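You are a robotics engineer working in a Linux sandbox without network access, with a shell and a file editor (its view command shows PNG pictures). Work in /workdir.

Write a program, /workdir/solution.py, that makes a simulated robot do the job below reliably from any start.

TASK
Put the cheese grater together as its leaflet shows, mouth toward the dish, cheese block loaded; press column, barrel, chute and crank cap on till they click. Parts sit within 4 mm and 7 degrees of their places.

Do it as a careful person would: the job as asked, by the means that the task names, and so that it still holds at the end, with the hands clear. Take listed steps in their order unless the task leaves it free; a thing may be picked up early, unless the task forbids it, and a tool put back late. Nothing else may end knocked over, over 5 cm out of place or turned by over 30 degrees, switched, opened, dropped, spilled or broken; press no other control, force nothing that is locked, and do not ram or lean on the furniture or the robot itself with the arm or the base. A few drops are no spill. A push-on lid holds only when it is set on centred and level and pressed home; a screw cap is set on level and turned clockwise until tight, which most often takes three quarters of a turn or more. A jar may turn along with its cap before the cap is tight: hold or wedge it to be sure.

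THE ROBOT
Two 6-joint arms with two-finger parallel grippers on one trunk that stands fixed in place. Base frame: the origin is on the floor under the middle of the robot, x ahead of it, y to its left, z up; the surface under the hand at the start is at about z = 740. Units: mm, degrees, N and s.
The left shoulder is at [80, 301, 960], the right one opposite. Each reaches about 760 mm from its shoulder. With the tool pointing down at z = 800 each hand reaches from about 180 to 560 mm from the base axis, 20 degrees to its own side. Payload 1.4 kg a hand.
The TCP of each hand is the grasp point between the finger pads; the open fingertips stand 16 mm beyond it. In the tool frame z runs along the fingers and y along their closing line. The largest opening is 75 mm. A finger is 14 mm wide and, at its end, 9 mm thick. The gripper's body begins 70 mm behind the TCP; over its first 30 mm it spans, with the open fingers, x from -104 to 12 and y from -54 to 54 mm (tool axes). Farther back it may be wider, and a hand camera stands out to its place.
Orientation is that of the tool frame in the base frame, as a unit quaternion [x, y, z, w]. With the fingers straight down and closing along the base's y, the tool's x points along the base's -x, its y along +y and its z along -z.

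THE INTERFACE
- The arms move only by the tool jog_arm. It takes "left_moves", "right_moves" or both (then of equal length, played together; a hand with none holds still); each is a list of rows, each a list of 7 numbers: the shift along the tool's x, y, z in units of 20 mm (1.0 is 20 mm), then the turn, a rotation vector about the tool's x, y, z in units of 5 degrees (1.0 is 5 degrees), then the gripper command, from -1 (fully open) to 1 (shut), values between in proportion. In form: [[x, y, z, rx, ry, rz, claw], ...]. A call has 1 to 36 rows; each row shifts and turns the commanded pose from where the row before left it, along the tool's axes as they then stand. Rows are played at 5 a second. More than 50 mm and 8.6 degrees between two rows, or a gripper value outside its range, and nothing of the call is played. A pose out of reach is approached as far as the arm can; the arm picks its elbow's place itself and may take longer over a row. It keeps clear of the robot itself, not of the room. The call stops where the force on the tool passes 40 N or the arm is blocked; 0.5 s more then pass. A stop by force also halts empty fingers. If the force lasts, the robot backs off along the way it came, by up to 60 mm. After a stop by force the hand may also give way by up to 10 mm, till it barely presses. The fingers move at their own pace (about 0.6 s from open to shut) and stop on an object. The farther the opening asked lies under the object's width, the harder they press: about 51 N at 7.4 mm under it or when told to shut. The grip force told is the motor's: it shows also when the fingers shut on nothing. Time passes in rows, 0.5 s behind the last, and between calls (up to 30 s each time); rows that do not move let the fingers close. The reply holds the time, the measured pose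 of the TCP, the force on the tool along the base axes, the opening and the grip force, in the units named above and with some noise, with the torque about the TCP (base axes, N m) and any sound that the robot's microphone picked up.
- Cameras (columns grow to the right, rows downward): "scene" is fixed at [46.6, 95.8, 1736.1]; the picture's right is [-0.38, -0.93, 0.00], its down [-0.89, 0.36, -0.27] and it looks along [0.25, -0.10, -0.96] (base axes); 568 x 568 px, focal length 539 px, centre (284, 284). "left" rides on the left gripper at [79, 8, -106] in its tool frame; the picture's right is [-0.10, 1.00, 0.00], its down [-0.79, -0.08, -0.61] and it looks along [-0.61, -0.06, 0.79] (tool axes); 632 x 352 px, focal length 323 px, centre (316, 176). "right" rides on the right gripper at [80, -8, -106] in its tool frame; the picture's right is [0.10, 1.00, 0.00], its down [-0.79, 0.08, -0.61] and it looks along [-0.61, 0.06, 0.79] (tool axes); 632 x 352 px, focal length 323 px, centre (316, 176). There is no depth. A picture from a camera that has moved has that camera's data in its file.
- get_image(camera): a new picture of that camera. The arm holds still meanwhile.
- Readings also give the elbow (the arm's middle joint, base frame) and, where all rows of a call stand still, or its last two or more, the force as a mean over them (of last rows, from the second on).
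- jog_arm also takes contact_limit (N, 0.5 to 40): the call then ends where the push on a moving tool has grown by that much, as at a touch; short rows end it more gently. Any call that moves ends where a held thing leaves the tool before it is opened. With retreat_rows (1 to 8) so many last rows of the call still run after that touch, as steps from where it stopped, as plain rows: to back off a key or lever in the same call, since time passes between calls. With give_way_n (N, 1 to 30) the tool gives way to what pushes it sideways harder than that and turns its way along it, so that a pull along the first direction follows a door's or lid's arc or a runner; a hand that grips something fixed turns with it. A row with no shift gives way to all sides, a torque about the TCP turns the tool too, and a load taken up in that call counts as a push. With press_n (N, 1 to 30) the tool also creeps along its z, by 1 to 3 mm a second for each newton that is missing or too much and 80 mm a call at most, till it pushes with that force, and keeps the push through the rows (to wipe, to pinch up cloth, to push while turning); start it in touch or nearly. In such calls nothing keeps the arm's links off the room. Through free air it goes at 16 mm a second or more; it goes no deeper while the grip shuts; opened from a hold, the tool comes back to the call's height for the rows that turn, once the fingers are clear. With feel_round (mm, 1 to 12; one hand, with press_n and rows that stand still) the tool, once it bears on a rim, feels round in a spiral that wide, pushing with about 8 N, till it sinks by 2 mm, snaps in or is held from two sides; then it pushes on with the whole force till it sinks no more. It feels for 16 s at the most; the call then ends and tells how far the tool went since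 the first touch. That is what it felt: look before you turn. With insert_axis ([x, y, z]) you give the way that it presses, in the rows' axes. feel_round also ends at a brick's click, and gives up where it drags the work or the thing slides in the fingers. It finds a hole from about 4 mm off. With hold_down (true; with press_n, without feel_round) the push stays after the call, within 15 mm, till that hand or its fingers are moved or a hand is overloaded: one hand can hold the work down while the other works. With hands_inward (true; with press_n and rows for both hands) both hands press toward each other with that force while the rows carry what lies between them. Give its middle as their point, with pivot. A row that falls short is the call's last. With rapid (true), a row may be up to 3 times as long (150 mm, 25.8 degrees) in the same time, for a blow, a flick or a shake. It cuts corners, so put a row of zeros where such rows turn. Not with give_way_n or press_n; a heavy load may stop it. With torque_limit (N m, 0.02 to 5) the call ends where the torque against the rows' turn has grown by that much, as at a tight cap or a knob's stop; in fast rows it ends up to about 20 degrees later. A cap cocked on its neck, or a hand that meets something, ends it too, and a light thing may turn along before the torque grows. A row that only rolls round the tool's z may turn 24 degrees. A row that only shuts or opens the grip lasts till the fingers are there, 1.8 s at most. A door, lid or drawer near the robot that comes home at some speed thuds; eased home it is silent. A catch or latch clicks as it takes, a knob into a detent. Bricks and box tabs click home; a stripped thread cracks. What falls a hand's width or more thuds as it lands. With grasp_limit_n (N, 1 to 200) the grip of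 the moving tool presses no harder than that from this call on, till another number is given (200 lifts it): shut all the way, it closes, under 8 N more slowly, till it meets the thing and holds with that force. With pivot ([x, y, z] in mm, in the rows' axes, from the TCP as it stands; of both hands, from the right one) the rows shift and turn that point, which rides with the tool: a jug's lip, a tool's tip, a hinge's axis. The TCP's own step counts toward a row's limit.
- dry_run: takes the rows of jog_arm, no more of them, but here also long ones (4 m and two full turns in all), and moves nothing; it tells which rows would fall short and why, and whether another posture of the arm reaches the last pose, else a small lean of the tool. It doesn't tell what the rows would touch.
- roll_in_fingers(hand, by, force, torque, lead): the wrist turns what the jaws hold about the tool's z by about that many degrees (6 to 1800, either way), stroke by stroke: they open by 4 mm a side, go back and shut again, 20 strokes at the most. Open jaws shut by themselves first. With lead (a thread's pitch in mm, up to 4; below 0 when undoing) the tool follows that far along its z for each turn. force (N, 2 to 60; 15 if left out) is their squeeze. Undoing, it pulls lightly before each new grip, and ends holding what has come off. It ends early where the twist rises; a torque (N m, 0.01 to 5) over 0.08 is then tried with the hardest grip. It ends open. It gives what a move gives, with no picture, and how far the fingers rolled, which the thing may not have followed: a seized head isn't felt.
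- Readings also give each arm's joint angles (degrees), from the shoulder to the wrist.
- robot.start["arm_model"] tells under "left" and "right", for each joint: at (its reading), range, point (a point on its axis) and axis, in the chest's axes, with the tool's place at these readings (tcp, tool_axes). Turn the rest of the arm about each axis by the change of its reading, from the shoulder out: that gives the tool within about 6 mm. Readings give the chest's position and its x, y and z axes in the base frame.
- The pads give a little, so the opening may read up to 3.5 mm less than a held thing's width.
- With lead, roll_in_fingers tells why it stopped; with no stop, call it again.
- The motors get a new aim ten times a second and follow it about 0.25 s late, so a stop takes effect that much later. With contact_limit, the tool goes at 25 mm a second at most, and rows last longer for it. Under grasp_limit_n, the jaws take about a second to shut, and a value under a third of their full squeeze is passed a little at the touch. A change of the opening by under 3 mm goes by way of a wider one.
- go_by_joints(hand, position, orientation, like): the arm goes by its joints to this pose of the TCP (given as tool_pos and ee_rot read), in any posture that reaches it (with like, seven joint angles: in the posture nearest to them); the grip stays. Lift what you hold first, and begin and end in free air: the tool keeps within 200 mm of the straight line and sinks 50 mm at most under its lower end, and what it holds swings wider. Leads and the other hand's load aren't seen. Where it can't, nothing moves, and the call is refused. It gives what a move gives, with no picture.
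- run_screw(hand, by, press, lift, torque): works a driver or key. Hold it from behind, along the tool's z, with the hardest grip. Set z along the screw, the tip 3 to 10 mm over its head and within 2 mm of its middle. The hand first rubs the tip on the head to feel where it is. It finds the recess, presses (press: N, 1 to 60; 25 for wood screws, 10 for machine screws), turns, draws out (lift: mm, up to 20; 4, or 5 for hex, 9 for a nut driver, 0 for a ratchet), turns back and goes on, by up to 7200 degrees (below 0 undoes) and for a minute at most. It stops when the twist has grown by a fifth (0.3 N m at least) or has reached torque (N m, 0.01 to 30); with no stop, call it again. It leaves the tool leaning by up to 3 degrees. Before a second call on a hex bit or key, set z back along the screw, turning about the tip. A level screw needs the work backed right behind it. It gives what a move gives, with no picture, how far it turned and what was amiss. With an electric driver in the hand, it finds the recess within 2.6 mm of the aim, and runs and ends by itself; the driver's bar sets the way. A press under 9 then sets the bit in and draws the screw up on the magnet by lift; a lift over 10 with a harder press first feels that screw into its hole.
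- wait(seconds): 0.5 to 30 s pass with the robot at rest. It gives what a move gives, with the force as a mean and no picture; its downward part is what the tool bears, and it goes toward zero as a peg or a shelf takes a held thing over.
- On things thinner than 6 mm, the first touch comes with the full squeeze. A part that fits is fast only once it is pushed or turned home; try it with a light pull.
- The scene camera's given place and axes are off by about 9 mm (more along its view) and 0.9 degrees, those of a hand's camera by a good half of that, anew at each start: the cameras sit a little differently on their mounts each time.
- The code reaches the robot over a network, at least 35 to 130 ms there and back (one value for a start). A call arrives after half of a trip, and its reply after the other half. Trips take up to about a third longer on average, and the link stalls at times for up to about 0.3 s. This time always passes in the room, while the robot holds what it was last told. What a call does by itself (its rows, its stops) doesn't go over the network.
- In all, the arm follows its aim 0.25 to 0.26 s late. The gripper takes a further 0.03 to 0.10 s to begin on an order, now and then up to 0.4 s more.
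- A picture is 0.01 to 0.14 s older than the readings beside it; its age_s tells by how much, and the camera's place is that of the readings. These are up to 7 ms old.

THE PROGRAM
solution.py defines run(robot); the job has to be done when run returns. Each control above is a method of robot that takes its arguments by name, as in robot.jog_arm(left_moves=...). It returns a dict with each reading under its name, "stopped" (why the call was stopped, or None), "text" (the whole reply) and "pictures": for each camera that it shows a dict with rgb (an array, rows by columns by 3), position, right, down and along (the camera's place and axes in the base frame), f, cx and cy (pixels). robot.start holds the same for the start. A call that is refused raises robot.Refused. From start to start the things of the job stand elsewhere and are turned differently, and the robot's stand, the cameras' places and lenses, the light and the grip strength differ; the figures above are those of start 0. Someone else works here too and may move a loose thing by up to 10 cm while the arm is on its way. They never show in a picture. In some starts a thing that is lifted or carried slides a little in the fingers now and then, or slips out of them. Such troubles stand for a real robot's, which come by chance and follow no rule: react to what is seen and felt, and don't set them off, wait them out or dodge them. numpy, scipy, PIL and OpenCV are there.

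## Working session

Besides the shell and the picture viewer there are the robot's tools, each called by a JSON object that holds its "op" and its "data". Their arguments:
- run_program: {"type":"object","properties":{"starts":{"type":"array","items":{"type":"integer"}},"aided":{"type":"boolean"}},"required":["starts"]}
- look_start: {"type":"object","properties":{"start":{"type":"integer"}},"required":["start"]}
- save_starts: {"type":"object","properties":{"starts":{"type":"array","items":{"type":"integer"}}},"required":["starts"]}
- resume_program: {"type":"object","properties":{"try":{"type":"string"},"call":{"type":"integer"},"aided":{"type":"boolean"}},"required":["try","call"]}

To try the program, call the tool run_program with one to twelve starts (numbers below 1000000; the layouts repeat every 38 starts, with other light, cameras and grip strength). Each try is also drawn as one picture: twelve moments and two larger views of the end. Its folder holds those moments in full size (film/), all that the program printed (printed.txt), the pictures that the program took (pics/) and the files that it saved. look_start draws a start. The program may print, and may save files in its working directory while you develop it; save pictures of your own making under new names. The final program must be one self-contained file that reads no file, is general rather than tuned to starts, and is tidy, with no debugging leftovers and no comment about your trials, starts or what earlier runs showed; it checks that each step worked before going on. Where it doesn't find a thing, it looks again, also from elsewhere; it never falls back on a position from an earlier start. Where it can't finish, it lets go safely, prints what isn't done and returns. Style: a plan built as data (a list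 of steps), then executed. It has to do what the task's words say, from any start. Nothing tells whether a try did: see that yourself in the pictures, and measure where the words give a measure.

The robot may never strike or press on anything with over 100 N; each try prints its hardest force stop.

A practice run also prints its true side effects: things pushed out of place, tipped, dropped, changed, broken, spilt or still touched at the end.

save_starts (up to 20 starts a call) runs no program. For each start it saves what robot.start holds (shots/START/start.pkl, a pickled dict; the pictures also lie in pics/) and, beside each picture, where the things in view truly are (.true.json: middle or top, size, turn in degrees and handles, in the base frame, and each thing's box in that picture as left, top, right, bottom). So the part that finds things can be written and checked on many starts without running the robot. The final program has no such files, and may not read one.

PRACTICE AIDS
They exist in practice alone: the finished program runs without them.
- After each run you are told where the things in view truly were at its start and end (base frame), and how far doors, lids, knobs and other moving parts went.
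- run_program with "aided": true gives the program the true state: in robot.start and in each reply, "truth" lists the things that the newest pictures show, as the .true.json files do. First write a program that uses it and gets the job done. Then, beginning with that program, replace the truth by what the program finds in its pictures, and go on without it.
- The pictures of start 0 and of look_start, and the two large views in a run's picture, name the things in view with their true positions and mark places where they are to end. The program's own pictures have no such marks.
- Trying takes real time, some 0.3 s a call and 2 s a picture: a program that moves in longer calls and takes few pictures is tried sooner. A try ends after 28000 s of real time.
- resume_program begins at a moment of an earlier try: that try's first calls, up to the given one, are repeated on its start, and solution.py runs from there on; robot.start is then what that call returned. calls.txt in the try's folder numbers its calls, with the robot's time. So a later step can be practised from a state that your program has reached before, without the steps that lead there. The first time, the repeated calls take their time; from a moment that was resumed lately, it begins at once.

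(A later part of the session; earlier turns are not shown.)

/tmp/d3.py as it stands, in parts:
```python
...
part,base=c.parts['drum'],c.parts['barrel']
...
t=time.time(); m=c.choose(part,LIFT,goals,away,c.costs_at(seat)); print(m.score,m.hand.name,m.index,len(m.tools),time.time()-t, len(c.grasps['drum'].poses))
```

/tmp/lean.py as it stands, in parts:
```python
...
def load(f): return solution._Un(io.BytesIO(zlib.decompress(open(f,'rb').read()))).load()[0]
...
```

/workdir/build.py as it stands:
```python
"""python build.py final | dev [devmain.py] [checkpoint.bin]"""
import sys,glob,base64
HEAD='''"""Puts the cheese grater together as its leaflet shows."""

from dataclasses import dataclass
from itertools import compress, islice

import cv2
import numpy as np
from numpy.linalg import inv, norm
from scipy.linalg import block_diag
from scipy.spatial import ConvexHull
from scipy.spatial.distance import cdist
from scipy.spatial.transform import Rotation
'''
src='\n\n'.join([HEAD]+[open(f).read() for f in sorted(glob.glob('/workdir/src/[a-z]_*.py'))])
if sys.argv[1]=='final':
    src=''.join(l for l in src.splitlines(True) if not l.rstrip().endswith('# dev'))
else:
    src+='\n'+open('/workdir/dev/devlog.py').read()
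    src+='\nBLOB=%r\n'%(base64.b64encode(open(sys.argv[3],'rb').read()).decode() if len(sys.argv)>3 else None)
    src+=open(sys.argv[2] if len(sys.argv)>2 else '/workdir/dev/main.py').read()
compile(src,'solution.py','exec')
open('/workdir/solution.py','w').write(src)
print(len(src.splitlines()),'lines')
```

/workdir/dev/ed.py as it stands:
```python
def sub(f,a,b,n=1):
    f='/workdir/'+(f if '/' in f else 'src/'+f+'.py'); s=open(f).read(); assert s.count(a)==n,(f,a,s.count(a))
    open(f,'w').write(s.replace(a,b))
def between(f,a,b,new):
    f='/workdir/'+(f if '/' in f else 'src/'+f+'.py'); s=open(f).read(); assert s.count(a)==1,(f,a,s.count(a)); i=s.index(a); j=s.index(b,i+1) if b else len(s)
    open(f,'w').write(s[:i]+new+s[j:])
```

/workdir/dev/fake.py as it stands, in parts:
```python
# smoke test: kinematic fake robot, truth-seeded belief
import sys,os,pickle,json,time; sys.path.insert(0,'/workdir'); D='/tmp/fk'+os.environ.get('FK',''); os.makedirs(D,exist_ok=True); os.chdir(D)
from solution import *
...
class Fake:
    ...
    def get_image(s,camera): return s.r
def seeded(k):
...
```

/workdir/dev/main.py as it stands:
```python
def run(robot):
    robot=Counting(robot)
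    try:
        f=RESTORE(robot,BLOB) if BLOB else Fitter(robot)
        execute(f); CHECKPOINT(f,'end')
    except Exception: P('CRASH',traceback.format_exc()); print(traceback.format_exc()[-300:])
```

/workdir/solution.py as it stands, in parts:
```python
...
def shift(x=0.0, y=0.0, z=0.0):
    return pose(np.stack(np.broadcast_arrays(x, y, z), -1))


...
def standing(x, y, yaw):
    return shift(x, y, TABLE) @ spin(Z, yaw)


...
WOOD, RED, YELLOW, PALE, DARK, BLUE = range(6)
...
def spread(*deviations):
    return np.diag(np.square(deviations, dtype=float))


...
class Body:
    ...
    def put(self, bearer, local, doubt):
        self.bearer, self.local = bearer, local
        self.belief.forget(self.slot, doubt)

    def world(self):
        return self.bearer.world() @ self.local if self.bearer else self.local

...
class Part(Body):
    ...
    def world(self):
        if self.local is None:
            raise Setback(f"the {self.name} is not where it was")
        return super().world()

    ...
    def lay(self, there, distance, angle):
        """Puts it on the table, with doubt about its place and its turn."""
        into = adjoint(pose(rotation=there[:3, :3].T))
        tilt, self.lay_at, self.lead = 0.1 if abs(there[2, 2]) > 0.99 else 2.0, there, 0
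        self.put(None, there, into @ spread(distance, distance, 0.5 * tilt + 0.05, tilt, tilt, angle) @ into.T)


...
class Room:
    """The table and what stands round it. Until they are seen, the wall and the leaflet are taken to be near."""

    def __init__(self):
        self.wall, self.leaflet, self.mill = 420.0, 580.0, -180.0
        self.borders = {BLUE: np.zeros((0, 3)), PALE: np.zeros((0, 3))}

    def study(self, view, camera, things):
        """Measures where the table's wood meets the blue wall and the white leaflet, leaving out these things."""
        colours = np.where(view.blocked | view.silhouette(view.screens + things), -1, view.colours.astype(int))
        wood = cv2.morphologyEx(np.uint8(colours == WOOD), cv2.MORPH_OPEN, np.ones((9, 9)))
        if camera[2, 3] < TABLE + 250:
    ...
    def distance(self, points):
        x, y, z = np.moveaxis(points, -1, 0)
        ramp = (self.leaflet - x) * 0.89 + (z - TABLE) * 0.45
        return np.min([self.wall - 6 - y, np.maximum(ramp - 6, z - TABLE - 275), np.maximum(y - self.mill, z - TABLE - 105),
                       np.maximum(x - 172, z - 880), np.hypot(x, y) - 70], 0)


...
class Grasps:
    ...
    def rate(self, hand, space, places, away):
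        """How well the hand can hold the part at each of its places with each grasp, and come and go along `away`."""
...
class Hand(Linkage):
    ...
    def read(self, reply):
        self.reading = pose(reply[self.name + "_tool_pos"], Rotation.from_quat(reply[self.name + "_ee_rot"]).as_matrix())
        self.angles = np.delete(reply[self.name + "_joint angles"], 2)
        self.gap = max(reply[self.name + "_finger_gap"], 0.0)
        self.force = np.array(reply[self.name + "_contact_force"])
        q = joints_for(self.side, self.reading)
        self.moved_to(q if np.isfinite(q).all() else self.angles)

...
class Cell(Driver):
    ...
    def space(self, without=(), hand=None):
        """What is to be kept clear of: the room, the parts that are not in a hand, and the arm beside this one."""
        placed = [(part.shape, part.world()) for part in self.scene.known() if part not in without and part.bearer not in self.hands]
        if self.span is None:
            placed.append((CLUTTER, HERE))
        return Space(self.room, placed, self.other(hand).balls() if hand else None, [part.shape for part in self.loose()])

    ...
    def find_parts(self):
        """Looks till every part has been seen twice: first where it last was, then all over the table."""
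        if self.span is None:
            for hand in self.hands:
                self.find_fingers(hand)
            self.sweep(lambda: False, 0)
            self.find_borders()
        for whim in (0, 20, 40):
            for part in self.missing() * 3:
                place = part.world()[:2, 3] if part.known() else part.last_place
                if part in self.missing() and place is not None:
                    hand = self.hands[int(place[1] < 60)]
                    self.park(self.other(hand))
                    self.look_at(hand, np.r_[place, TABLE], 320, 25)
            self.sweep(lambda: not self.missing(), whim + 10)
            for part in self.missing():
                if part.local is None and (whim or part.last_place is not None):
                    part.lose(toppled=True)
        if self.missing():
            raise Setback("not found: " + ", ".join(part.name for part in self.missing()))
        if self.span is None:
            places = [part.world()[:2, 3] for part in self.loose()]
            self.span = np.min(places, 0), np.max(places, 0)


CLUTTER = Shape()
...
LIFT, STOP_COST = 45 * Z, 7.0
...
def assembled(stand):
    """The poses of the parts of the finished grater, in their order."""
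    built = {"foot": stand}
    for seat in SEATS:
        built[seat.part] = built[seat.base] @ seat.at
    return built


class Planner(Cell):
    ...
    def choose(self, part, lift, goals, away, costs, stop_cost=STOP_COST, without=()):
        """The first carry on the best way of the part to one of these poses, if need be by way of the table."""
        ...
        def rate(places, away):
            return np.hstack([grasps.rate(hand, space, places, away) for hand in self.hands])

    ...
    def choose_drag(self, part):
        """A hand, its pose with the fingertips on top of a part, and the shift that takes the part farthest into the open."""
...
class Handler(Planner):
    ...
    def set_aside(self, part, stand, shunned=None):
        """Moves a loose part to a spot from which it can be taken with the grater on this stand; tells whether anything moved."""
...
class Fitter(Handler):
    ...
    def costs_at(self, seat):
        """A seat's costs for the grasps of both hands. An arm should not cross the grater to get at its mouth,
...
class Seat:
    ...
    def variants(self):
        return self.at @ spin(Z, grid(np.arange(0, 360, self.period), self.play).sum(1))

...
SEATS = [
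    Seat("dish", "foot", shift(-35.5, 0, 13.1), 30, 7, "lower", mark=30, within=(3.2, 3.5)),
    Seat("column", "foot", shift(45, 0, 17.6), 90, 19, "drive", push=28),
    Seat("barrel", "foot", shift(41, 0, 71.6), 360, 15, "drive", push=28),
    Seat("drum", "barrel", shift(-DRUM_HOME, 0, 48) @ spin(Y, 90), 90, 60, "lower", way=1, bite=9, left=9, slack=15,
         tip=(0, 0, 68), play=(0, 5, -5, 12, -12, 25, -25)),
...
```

View /workdir/runs/043_start405/film.png

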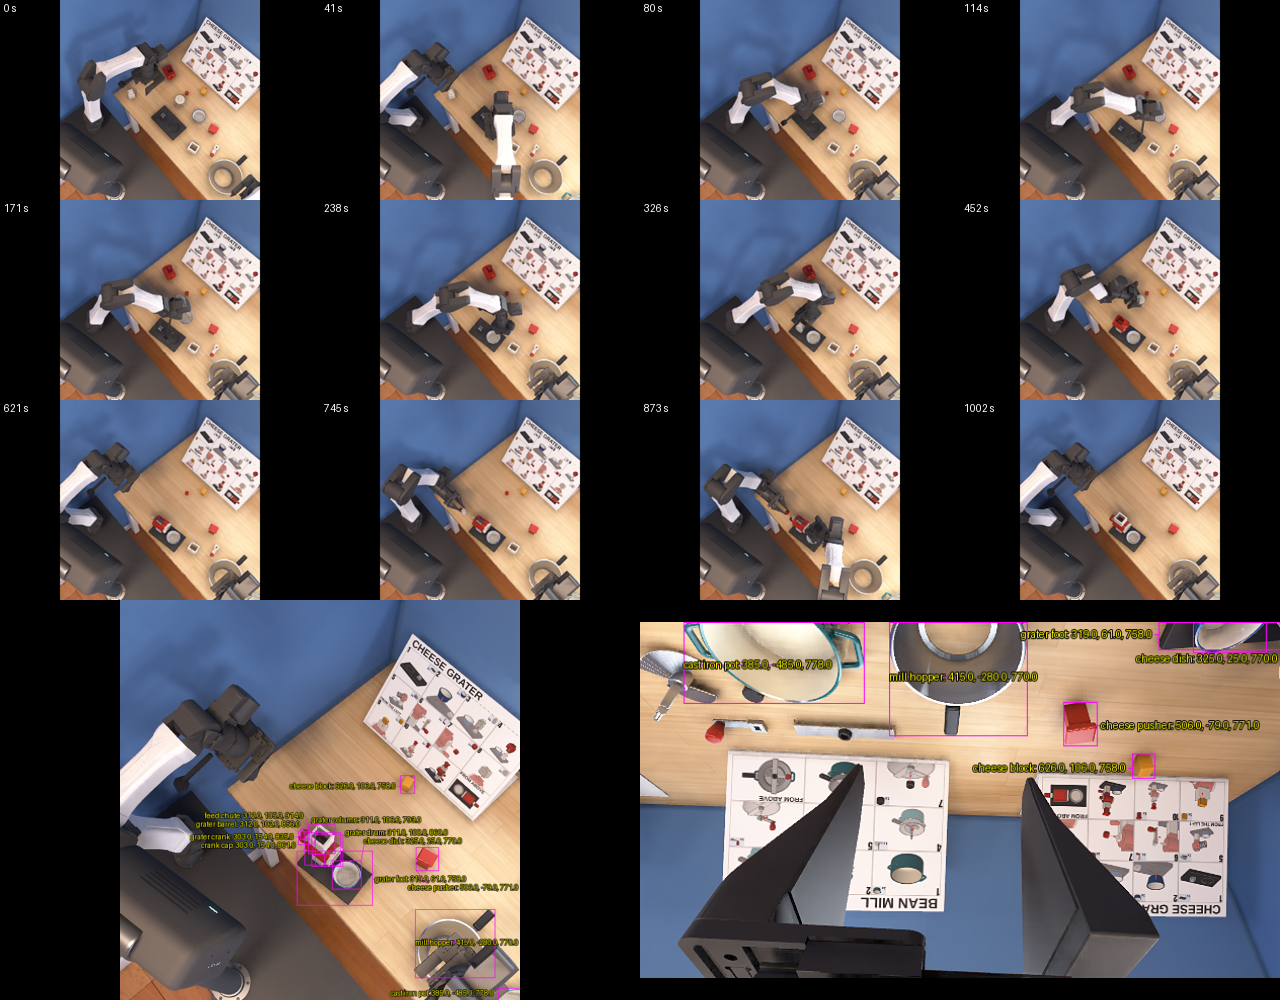

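View /workdir/runs/043_start404/film.png

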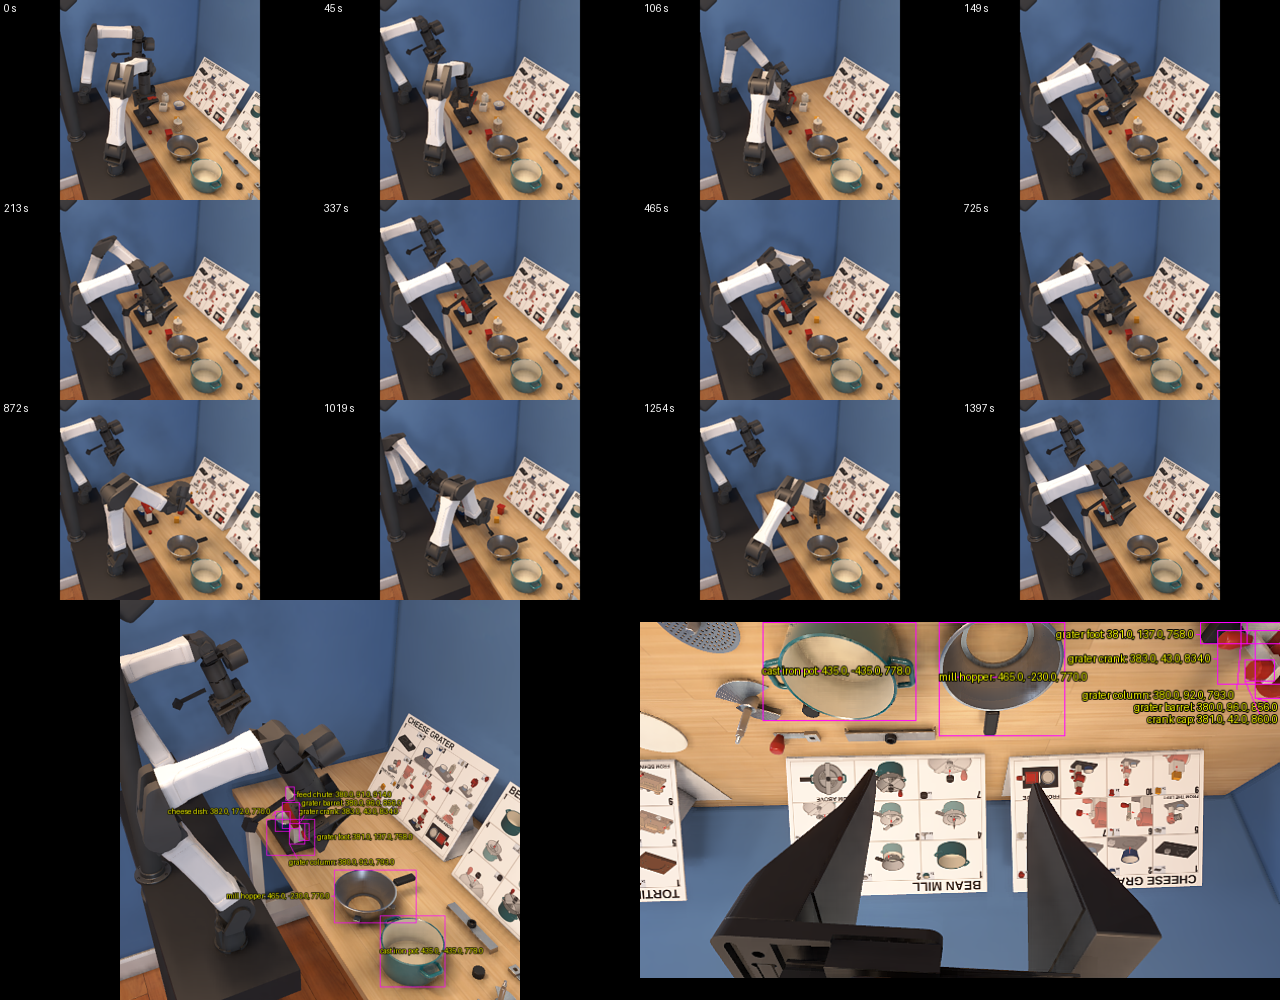

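View /workdir/runs/043_start413/film.png

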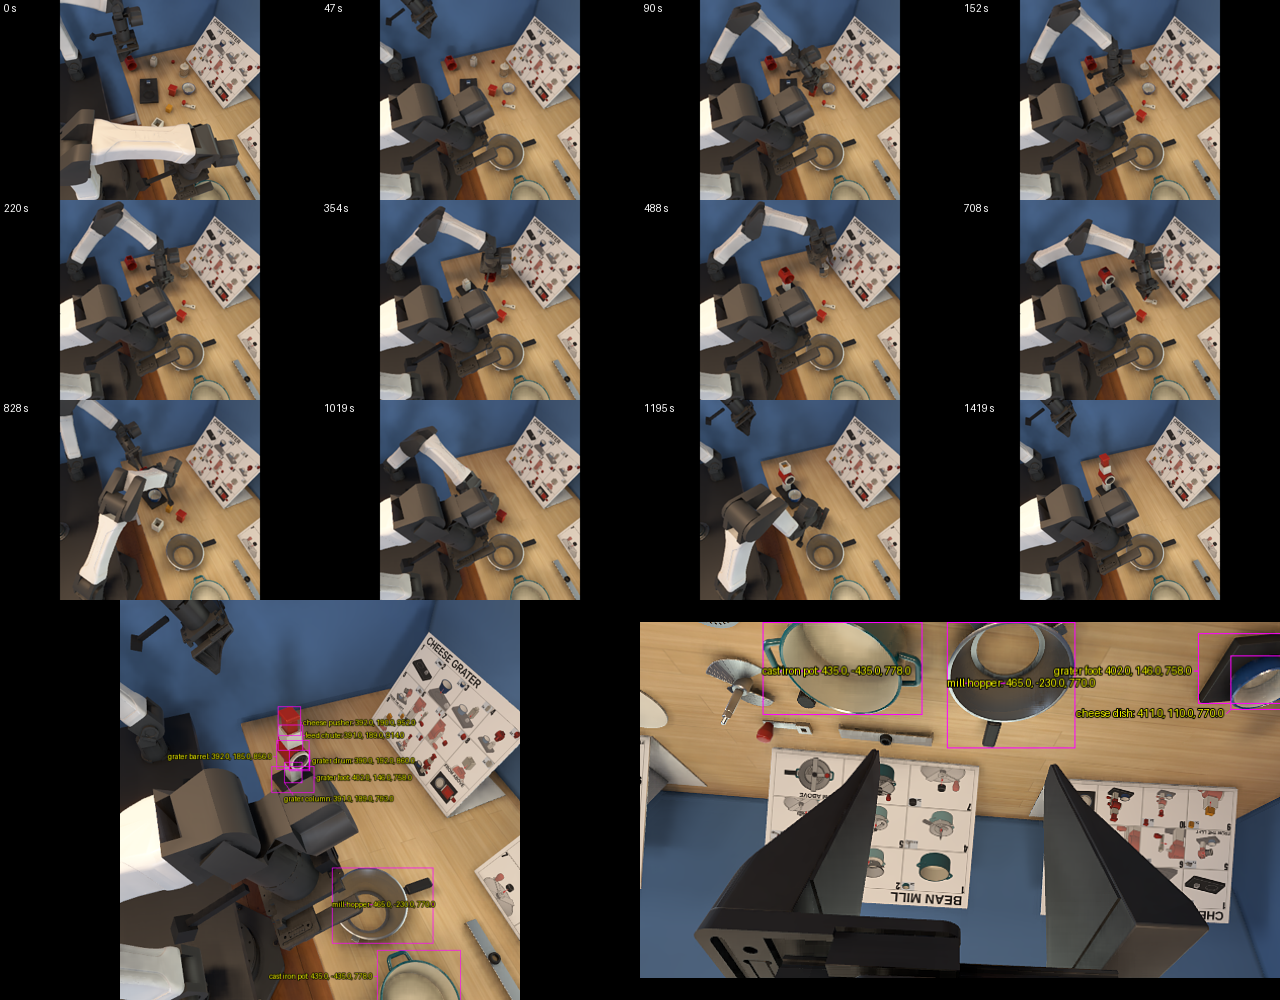

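```bash
cd /workdir; cp solution.py /tmp/solution_043.py; for d in runs/043_*; do echo $d $(ls $d | tr '\n' ' '); done; python - <<'E'
import numpy as np
R={404:((381,137,-91),dict(dish=(382,172),column=(380,92),barrel=(380,96),chute=(380,91),pusher=(382,91),cap=(381,42))),
406:((358,47,-95),dict(dish=(360,81),column=(354,2),barrel=(354,6),drum=(354,-1),chute=(354,2),pusher=(354,1),cap=(350,-47))),
407:((391,161,-98),dict(dish=(397,196),column=(384,117),barrel=(385,121),drum=(384,116),chute=(384,117),pusher=(383,118),cap=(377,70))),
408:((354,45,-116),dict(dish=(369,76),column=(334,4),barrel=(336,8),drum=(334,3),chute=(334,4),pusher=(333,5),cap=(314,-39))),
409:((309,28,-94),dict(dish=(312,65),column=(306,-17),barrel=(306,-13),drum=(306,-20),chute=(307,-18),pusher=(306,-18),cap=(303,-67))),
410:((284,76,-74),dict(dish=(273,110),column=(296,33),barrel=(295,36),drum=(297,30),chute=(296,32),pusher=(297,32),cap=(310,-14))),
411:((404,93,-95),dict(dish=(408,128),column=(400,48),barrel=(400,52),drum=(400,45),chute=(400,47),pusher=(398,47),cap=(396,-2))),
412:((369,125,-82),dict(dish=(365,160),column=(376,81),barrel=(375,85),drum=(376,79),chute=(376,81),pusher=(376,81),cap=(383,33))),
413:((402,146,104),dict(dish=(411,110),column=(391,189),barrel=(392,185),drum=(390,192),chute=(391,189),pusher=(392,190)))}
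for k,((x,y,a),P) in R.items():
    c,s=np.cos(np.radians(a)),np.sin(np.radians(a))
    print(k,{n:(round((p[0]-x)*c+(p[1]-y)*s,1),round(-(p[0]-x)*s+(p[1]-y)*c,1)) for n,p in P.items()}.__repr__().replace('np.float64',''))
E
```

```text
runs/043_start395 calls.txt film.png printed.txt solution.py
runs/043_start399 calls.txt film.png printed.txt solution.py
runs/043_start404 calls.txt film.png printed.txt solution.py
runs/043_start405 calls.txt film.png printed.txt solution.py
runs/043_start406 calls.txt film.png printed.txt solution.py
runs/043_start407 calls.txt film.png printed.txt solution.py
runs/043_start408 calls.txt film.png printed.txt solution.py
runs/043_start409 calls.txt film.png printed.txt solution.py
runs/043_start410 calls.txt film.png printed.txt solution.py
runs/043_start411 calls.txt film.png printed.txt solution.py
runs/043_start412 calls.txt film.png printed.txt solution.py
runs/043_start413 calls.txt film.png printed.txt solution.py
404 {'dish': ((-35.0), (0.4)), 'column': ((45.0), (-0.2)), 'barrel': ((41.0), (-0.3)), 'chute': ((46.0), (-0.2)), 'pusher': ((46.0), (1.8)), 'cap': ((95.0), (1.7))}
406 {'dish': ((-34.0), (-1.0)), 'column': ((45.2), (-0.1)), 'barrel': ((41.2), (-0.4)), 'drum': ((48.2), (0.2)), 'chute': ((45.2), (-0.1)), 'pusher': ((46.2), (0.0)), 'cap': ((94.3), (0.2))}
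407 {'dish': ((-35.5), (1.1)), 'column': ((44.5), (-0.8)), 'barrel': ((40.4), (-0.4)), 'drum': ((45.5), (-0.7)), 'chute': ((44.5), (-0.8)), 'pusher': ((43.7), (-1.9)), 'cap': ((92.1), (-1.2))}
408 {'dish': ((-34.4), (-0.1)), 'column': ((45.6), (-0.0)), 'barrel': ((41.1), (0.0)), 'drum': ((46.5), (0.4)), 'chute': ((45.6), (-0.0)), 'pusher': ((45.2), (-1.3)), 'cap': ((93.0), (0.9))}
409 {'dish': ((-37.1), (0.4)), 'column': ((45.1), (0.1)), 'barrel': ((41.1), (-0.1)), 'drum': ((48.1), (0.4)), 'chute': ((46.0), (1.2)), 'pusher': ((46.1), (0.2)), 'cap': ((95.2), (0.6))}
410 {'dish': ((-35.7), (-1.2)), 'column': ((44.6), (-0.3)), 'barrel': ((41.5), (-0.5)), 'drum': ((47.8), (-0.2)), 'chute': ((45.6), (-0.6)), 'pusher': ((45.9), (0.4)), 'cap': ((93.7), (0.2))}
411 {'dish': ((-35.2), (0.9)), 'column': ((45.2), (-0.1)), 'barrel': ((41.2), (-0.4)), 'drum': ((48.2), (0.2)), 'chute': ((46.2), (0.0)), 'pusher': ((46.3), (-2.0)), 'cap': ((95.3), (0.3))}
412 {'dish': ((-35.2), (0.9)), 'column': ((44.5), (0.8)), 'barrel': ((40.4), (0.4)), 'drum': ((46.5), (0.5)), 'chute': ((44.5), (0.8)), 'pusher': ((44.5), (0.8)), 'cap': ((93.1), (1.1))}
413 {'dish': ((-37.1), (-0.0)), 'column': ((44.4), (0.3)), 'barrel': ((40.3), (0.3)), 'drum': ((47.5), (0.5)), 'chute': ((44.4), (0.3)), 'pusher': ((45.1), (-0.9))}
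```

```bash
cd /workdir; export OMP_NUM_THREADS=1 OPENBLAS_NUM_THREADS=1; mkdir -p /tmp/devb; sed "s#open('/workdir/solution.py','w')#open('/tmp/devb/solution.py','w')#" build.py > /tmp/devb/build.py; python /tmp/devb/build.py dev; sed "s#sys.path.insert(0,'/workdir')#sys.path.insert(0,'/tmp/devb')#" dev/fake.py > /tmp/devb/fake.py; cat > /tmp/devb/t.py <<'E'
from fake import *
import time
f=seeded(25); print('room',f.room.wall,f.room.leaflet,f.room.mill, f.parts['cheese'].world()[:3,3])
built=assembled(standing(319,61,100))
f.parts['foot'].lay(built['foot'],1,1)
for s in SEATS[:7]: f.parts[s.part].put(f.parts[s.base],s.at,spread(1,1,1,1,1,1))
seat=SEATS[7]; part,base=f.parts['cheese'],f.parts['chute']
goals = base.world() @ seat.variants() @ shift(z=-seat.way * seat.left)
away = -seat.way * goals[0, :3, 2] * (seat.depth - seat.left + 25)
for leaf in (f.room.leaflet,680,660,650,640,630,580):
    f.room.leaflet=leaf; t=time.time()
    g=f.grasps['cheese']; sp=f.space([part])
    take=[round(float(g.rate(h,sp,part.world()[None],LIFT).max()),1) for h in f.hands]
    end=[round(float(g.rate(h,sp,goals,away).max()),1) for h in f.hands]
    m=f.choose(part,LIFT,goals,away,f.costs_at(seat))
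    try: d=f.choose_drag(part)[2].round()
    except Exception as e: d=e
    print(leaf,take,end,round(float(m.score),1),m.stop is not None,d,round(time.time()-t,1),flush=True)
E
cd /tmp/devb; timeout 70 python t.py; cd /workdir; grep -h -o "room.*leaflet[^|]*" runs/0[34]*/log.txt 2>/dev/null | sort | uniq -c | sort -rn | head -5; grep -n "leaflet" dev/devlog.py dev/main.py | head; cmp solution.py /tmp/solution_043.py
```

```text
2774 lines
room 428.0 645.0 -360.0 [626. 107. 740.]
645.0 [36.5, -inf] [35.3, 35.0] 34.8 False [-28. -28.   0.] 0.1
680 [36.5, -inf] [35.3, 35.0] 34.8 False no way was found to take the cheese 0.1
660 [36.5, -inf] [35.3, 35.0] 34.8 False [-15.  37.   0.] 0.1
650 [36.5, -inf] [35.3, 35.0] 34.8 False [-28. -28.   0.] 0.1
640 [36.5, -inf] [35.3, 35.0] 34.8 False [-37. -15.   0.] 0.1
630 [-inf, -inf] [35.3, 35.0] -inf False [-40.   0.   0.] 0.1
580 [-inf, -inf] [35.3, 35.0] -inf False no way was found to take the cheese 0.1
dev/devlog.py:85:    b=io.BytesIO(); _Pk(b).dump((c,_S['calls'])); open(f"ck_{_S['calls']:04d}.bin",'wb').write(zlib.compress(b.getvalue())); P('STEP',tag,*(['ROOM',round(c.room.wall),round(c.room.leaflet),round(c.room.mill),[len(b) for b in c.room.borders.values()]] if 'dish' in tag or 'end'==tag else []),f'clicks {c.clicks}-{c.pops}/{len(c.snapped)}')
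```

```bash
cd /workdir; export OMP_NUM_THREADS=1 OPENBLAS_NUM_THREADS=1; cp -r src /tmp/src_043; grep -h -o "ROOM [0-9]* [0-9]* [-0-9]* \[[0-9, ]*\]" runs/03[4-9]*/log.txt runs/040*/log.txt 2>/dev/null | awk '{print $3"/"$6}' | tr -d ']' | tr '\n' ' ' | cut -c1-1500; echo; python - <<'E'
exec(open('/workdir/dev/ed.py').read())
sub('g_space','''    """The table and what stands round it. Until they are seen, the wall and the leaflet are taken to be near."""''','''    """The table and what stands round it. Until they are seen, the wall and the leaflet are taken to be near.

    The leaflet is never taken to be nearer than `open_to`, up to where parts have been seen on the table."""''')
sub('g_space','self.wall, self.leaflet, self.mill = 420.0, 580.0, -180.0','self.wall, self.leaflet, self.mill, self.open_to = 420.0, 580.0, -180.0, 0.0')
sub('g_space','ramp = (self.leaflet - x) * 0.89','ramp = (max(self.leaflet, self.open_to) - x) * 0.89')
sub('j_cell','''            self.span = np.min(places, 0), np.max(places, 0)
''','''            self.span = np.min(places, 0), np.max(places, 0)
            self.room.open_to = self.span[1][0] + 22
''')
E
python build.py final; cp solution.py /tmp/solution_044.py; cat >> solution.py <<'E'


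def run(robot):
    f = Fitter(robot)
    f.find_parts()
    r, c = f.room, f.parts["cheese"]
    print("leaflet", r.leaflet, "points", len(r.borders[PALE]), np.percentile(np.r_[r.borders[PALE][:, 0], 0], (10, 30, 50, 70, 90)).round(), "open_to", r.open_to, "cheese", c.world()[:3, 3].round())
    keep = r.open_to
    for r.open_to in (0, keep):
        print(r.open_to, [f.grasps["cheese"].rate(h, f.space([c]), c.world()[None], LIFT).max() for h in f.hands])
    print("moved", f.set_aside(c, f.parts["foot"].world()), "leaflet", r.leaflet, len(r.borders[PALE]))
E
```

```text
712/4134 707/12528 631/8133 631/8133 633/15953 748/4759 748/11802 710/6516 714/16404 635/7402 638/17349 694/3982 698/13100 649/5137 651/16930 717/2752 718/16341 626/9933 625/32875 672/5352 673/9476 707/5005 711/20202 638/3383 632/14742 685/4494 684/9308 639/7455 639/14600 712/3006 708/17372 657/5085 657/6198 652/12041 673/5416 675/20283 668/5524 665/11192 670/4209 667/14123 715/15963 725/71489 701/3497 696/14942 662/6246 663/13237 620/10257 620/16207 630/6057 627/10691 707/4842 701/14355 607/11515 612/29395 621/8883 653/22433 691/6735 693/17637 693/4336 697/16071 650/4242 653/37114 707/4575 711/16639 611/8225 609/18976 673/6609 673/10881 626/9967 626/21086 584/12011 584/12011 584/32756 711/3086 711/3086 711/3086 711/3086 711/3086 711/3086 711/3086 609/6359 611/14798 663/7282 661/21865 589/10418 589/24375 615/6524 616/19216 631/6922 631/19754 743/2188 743/13064 710/5639 716/20133 632/8086 636/28387 662/5097 665/19994 646/5735 647/16869 620/7230 623/23491 710/7214 711/14415 668/5388 665/23248 691/5596 693/18656 694/7411 701/28792 652/6304 652/23866 705/3391 705/17579 622/8165 622/8761 624/27146 637/9259 632/28306 630/9326 629/29481 584/10865 584/30064 716/5153 717/26525 589/5402 600/52902 600/52902 600/52902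 600/52902 600/52902 600/52902 742/3504 744/19818 715/6361 711/31745 634/5759 638/29054 676/4278 677/26502 646/4265 645/12869 717/2174 716/22525 655/5008 650/12752 671/5705 674/19077 672/6352 673/25925 673/5139 670/21142 653/4874 651/19913 640/9550 626/47250 712/2821 713/115

2644 lines
```

{"op": "resume_program", "data": {"try": "043_start405", "call": 1, "aided": false}}

```text
start 405: the program crashed; ended at 3 s after 0 calls; force stops 0; side effects: none; picture: runs/044_start405/film.png
truly, at the start (base frame, mm): grater foot middle [368.0, 104.0, 758.0], turned 91.0 degrees; cheese dish middle [506.0, 22.0, 757.0], turned -160.0 degrees; grater drum middle [484.0, 148.0, 788.0], turned 146.0 degrees; grater crank middle [438.0, -160.0, 759.0], turned -167.0 degrees; cheese block middle [626.0, 106.0, 758.0], turned 15.0 degrees; cheese pusher middle [506.0, -79.0, 771.0], turned -73.0 degrees; grater column middle [319.0, 354.0, 774.0], turned 68.0 degrees; grater barrel middle [555.0, 309.0, 783.0], turned -109.0 degrees; crank cap middle [557.0, 165.0, 747.0], turned 153.0 degrees; feed chute middle [368.0, -80.0, 761.0], turned -75.0 degrees; mill hopper middle [415.0, -280.0, 770.0], turned 0.0 degrees; cast iron pot middle [385.0, -485.0, 778.0], turned -90.0 degrees; cross bar middle [580.0, -460.0, 751.0], turned -180.0 degrees; sieve disc middle [350.0, -665.0, 751.0], turned 90.0 degrees; mill paddle middle [485.0, -670.0, 786.0], turned 120.0 degrees; mill crank middle [585.0, -641.0, 760.0], turned -90.0 degrees
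truly, at the end (base frame, mm): grater foot middle [368.0, 104.0, 758.0], turned 91.0 degrees; cheese dish middle [506.0, 22.0, 757.0], turned -160.0 degrees; grater drum middle [484.0, 148.0, 788.0], turned 146.0 degrees; grater crank middle [438.0, -160.0, 759.0], turned -167.0 degrees; cheese block middle [626.0, 106.0, 758.0], turned 15.0 degrees; cheese pusher middle [506.0, -79.0, 771.0], turned -73.0 degrees; grater column middle [319.0, 354.0, 774.0], turned 68.0 degrees; grater barrel middle [555.0, 309.0, 783.0], turned -109.0 degrees; crank cap middle [557.0, 165.0, 747.0], turned 153.0 degrees; feed chute middle [368.0, -80.0, 761.0], turned -75.0 degrees; mill hopper middle [415.0, -280.0, 770.0], turned 0.0 degrees; cast iron pot middle [385.0, -485.0, 778.0], turned -90.0 degrees; cross bar middle [580.0, -460.0, 751.0], turned -180.0 degrees; sieve disc middle [350.0, -665.0, 751.0], turned 90.0 degrees; mill paddle middle [485.0, -670.0, 786.0], turned 120.0 degrees; mill crank middle [585.0, -641.0, 760.0], turned -90.0 degrees
Traceback (most recent call last):
  File "solution.py", line 2648, in run
    f = Fitter(robot)
  File "solution.py", line 2191, in __init__
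    super().__init__(robot)
    ~~~~~~~~~~~~~~~~^^^^^^^
  File "solution.py", line 1762, in __init__
    super().__init__(robot)
    ~~~~~~~~~~~~~~~~^^^^^^^
  File "solution.py", line 1564, in __init__
    super().__init__(robot, self.belief)
    ~~~~~~~~~~~~~~~~^^^^^^^^^^^^^^^^^^^^
  File "solution.py", line 1387, in __init__
    self.hands = [Hand(belief, name, robot.start) for name in SIDES]
                  ~~~~^^^^^^^^^^^^^^^^^^^^^^^^^^^
  File "solution.py", line 1280, in __init__
    picture = start["pictures"][name]
              ~~~~~~~~~~~~~~~~~^^^^^^
KeyError: 'left'
```

```bash
cd /workdir; cp /tmp/solution_043.py solution.py
```

```text
(no output)
```

```bash
cd /workdir; cp /tmp/solution_044.py solution.py; cat >> solution.py <<'E'


def run(robot):
    robot.start["pictures"] = {n: robot.get_image(camera=n)["pictures"][n] for n in ("left", "right")}
    f = Fitter(robot)
    f.find_parts()
    r, c = f.room, f.parts["cheese"]
    print("leaflet", r.leaflet, "points", len(r.borders[PALE]), np.percentile(np.r_[r.borders[PALE][:, 0], 0], (10, 30, 50, 70, 90)).round(), "open_to", r.open_to, "cheese", c.world()[:3, 3].round())
    keep = r.open_to
    for r.open_to in (0, keep):
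        print(r.open_to, [f.grasps["cheese"].rate(h, f.space([c]), c.world()[None], LIFT).max() for h in f.hands])
    print("moved", f.set_aside(c, f.parts["foot"].world()), "leaflet", r.leaflet, len(r.borders[PALE]))
E
```

```text
(no output)
```

{"op": "resume_program", "data": {"try": "043_start405", "call": 1, "aided": false}}

```text
start 405: the program ran to its end; ended at 109 s after 93 calls; force stops 0; side effects: none; picture: runs/045_start405/film.png
truly, at the start (base frame, mm): grater foot middle [368.0, 104.0, 758.0], turned 91.0 degrees; cheese dish middle [506.0, 22.0, 757.0], turned -160.0 degrees; grater drum middle [484.0, 148.0, 788.0], turned 146.0 degrees; grater crank middle [438.0, -160.0, 759.0], turned -167.0 degrees; cheese block middle [626.0, 106.0, 758.0], turned 15.0 degrees; cheese pusher middle [506.0, -79.0, 771.0], turned -73.0 degrees; grater column middle [319.0, 354.0, 774.0], turned 68.0 degrees; grater barrel middle [555.0, 309.0, 783.0], turned -109.0 degrees; crank cap middle [557.0, 165.0, 747.0], turned 153.0 degrees; feed chute middle [368.0, -80.0, 761.0], turned -75.0 degrees; mill hopper middle [415.0, -280.0, 770.0], turned 0.0 degrees; cast iron pot middle [385.0, -485.0, 778.0], turned -90.0 degrees; cross bar middle [580.0, -460.0, 751.0], turned -180.0 degrees; sieve disc middle [350.0, -665.0, 751.0], turned 90.0 degrees; mill paddle middle [485.0, -670.0, 786.0], turned 120.0 degrees; mill crank middle [585.0, -641.0, 760.0], turned -90.0 degrees
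truly, at the end (base frame, mm): grater foot middle [368.0, 104.0, 758.0], turned 91.0 degrees; cheese dish middle [506.0, 22.0, 757.0], turned -160.0 degrees; grater drum middle [484.0, 148.0, 788.0], turned 146.0 degrees; grater crank middle [438.0, -160.0, 759.0], turned -167.0 degrees; cheese block middle [444.0, -45.0, 758.0], turned -1.0 degrees; cheese pusher middle [506.0, -79.0, 771.0], turned -73.0 degrees; grater column middle [319.0, 354.0, 774.0], turned 68.0 degrees; grater barrel middle [555.0, 309.0, 783.0], turned -109.0 degrees; crank cap middle [557.0, 165.0, 747.0], turned 153.0 degrees; feed chute middle [368.0, -80.0, 761.0], turned -75.0 degrees; mill hopper middle [415.0, -280.0, 770.0], turned 0.0 degrees; cast iron pot middle [385.0, -485.0, 778.0], turned -90.0 degrees; cheese grater leaflet middle [777.0, 128.0, 873.0], turned -88.0 degrees
leaflet 608.3306990022077 points 6371 [560. 608. 668. 673. 724.] open_to 641.0169726233532 cheese [619. 109. 740.]
0 [np.float64(-inf), np.float64(-inf)]
641.0169726233532 [np.float64(31.929998501399186), np.float64(-inf)]
moved True leaflet 608.3306990022077 6371
```

```bash
cd /workdir; cp /tmp/solution_043.py solution.py
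```

```text
(no output)
```

```bash
cd /workdir; export OMP_NUM_THREADS=1 OPENBLAS_NUM_THREADS=1; python - <<'E'
import json,glob,re
rows={}
def add(k,things):
    leaf=[t for t in things if t[0]=='cheese grater leaflet']
    parts=[t for t in things if re.match('grater|cheese (dish|block|pusher)|crank cap|feed chute',t[0])]
    if leaf and parts: rows[k]=round(leaf[0][1]-67-max(t[1] for t in parts)-22)
for d in glob.glob('shots/*'):
    add(d,[(t['name'],t['centre'][0]) for f in glob.glob(d+'/pics/*.true.json') for t in json.load(open(f))['things']])
print(len(rows),'layouts with the leaflet listed; free mm between the bound and its foot:',sorted(rows.values()))
far={}
for d in glob.glob('shots/*'):
    T={t['name']:t['centre'][0] for f in glob.glob(d+'/pics/*.true.json') for t in json.load(open(f))['things']}
    P=[v for n,v in T.items() if re.match('grater|cheese (dish|block|pusher)|crank cap|feed chute',n)]
    if 'mill hopper' in T: far[d]=(round(max(P)+22-T['mill hopper']), round(T['cheese grater leaflet']-67-T['mill hopper']) if 'cheese grater leaflet' in T else None)
print('bound - hopper:',sorted(v[0] for v in far.values())); print('leaflet foot - hopper:',sorted(v[1] for v in far.values() if v[1]))
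E
python /tmp/devb/build.py dev; (cd /tmp/devb; timeout 100 python fake.py 25 2>&1 | tail -4 | cut -c1-200)
```

```text
5 layouts with the leaflet listed; free mm between the bound and its foot: [70, 76, 85, 94, 104]
bound - hopper: [154, 161, 166, 169, 171, 173, 174, 175, 175, 179, 181, 183, 185, 185, 185, 186, 187, 188, 189, 191, 192, 197, 198, 198, 201, 204, 205, 206, 207, 208, 209, 215, 215, 216, 218, 219, 225, 226, 232, 233]
leaflet foot - hopper: [259, 279, 288, 292, 295]
2777 lines
the grater is put together
25 calls 511 secs 41
```

View /workdir/runs/043_start409/film.png

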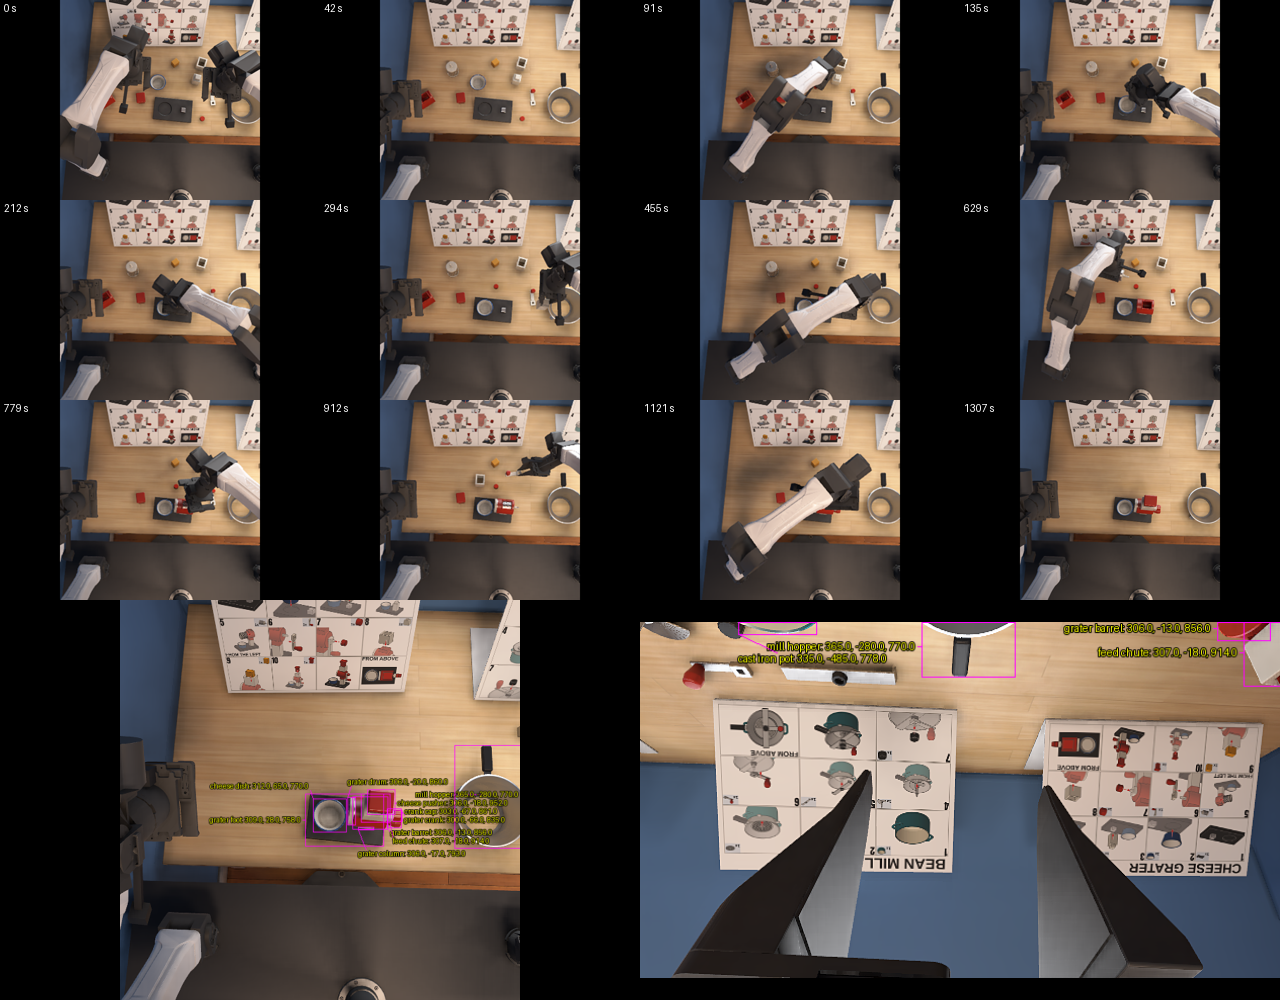

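View /workdir/runs/045_start405/film.png

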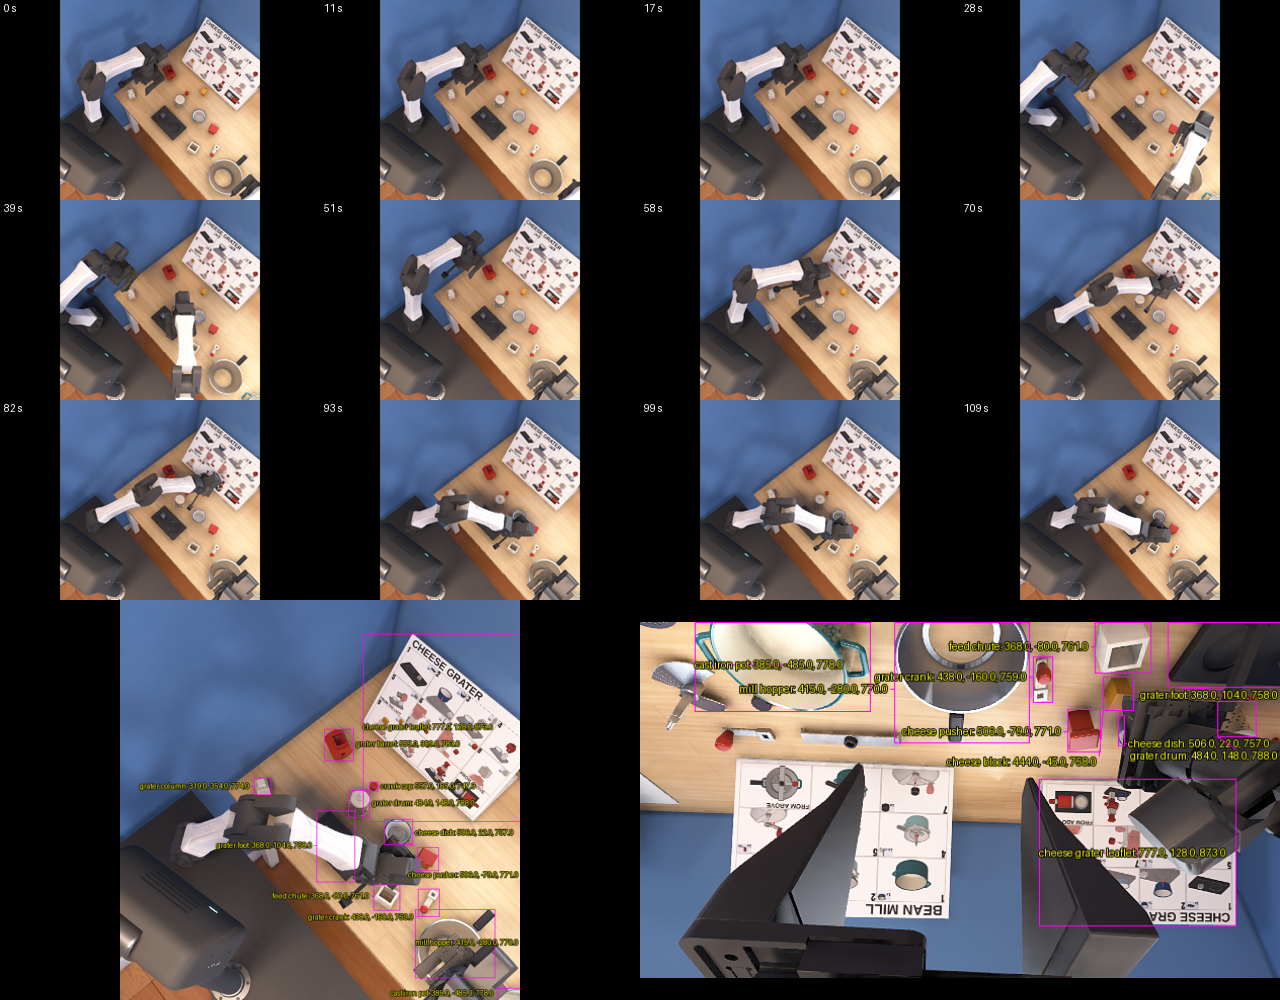

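```bash
cd /workdir; export OMP_NUM_THREADS=1 OPENBLAS_NUM_THREADS=1; python build.py final; python dev/lint.py; cmp solution.py /tmp/solution_044.py && echo "same as the probed build"; diff /tmp/solution_043.py solution.py; grep -n -E "LOG\(|CHECKPOINT|# dev|open\(|pickle|truth|traceback|imwrite" solution.py; grep -c "^def run" solution.py; python -c "import solution; print(solution.run, len(solution.PLAN), 'steps')"
```

```text
2644 lines
unused globals ['run']
stored only set()
unused local hides {'_eye'}
long [1022, 1197, 1585, 1862]
same as the probed build
1063c1063,1065
<     """The table and what stands round it. Until they are seen, the wall and the leaflet are taken to be near."""
---
>     """The table and what stands round it. Until they are seen, the wall and the leaflet are taken to be near.
> 
>     The leaflet is never taken to be nearer than `open_to`, up to where parts have been seen on the table."""
1066c1068
<         self.wall, self.leaflet, self.mill = 420.0, 580.0, -180.0
---
>         self.wall, self.leaflet, self.mill, self.open_to = 420.0, 580.0, -180.0, 0.0
1092c1094
<         ramp = (self.leaflet - x) * 0.89 + (z - TABLE) * 0.45
---
>         ramp = (max(self.leaflet, self.open_to) - x) * 0.89 + (z - TABLE) * 0.45
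1708a1711
>             self.room.open_to = self.span[1][0] + 22
1
<function run at 0x7f236c4f2840> 16 steps
```

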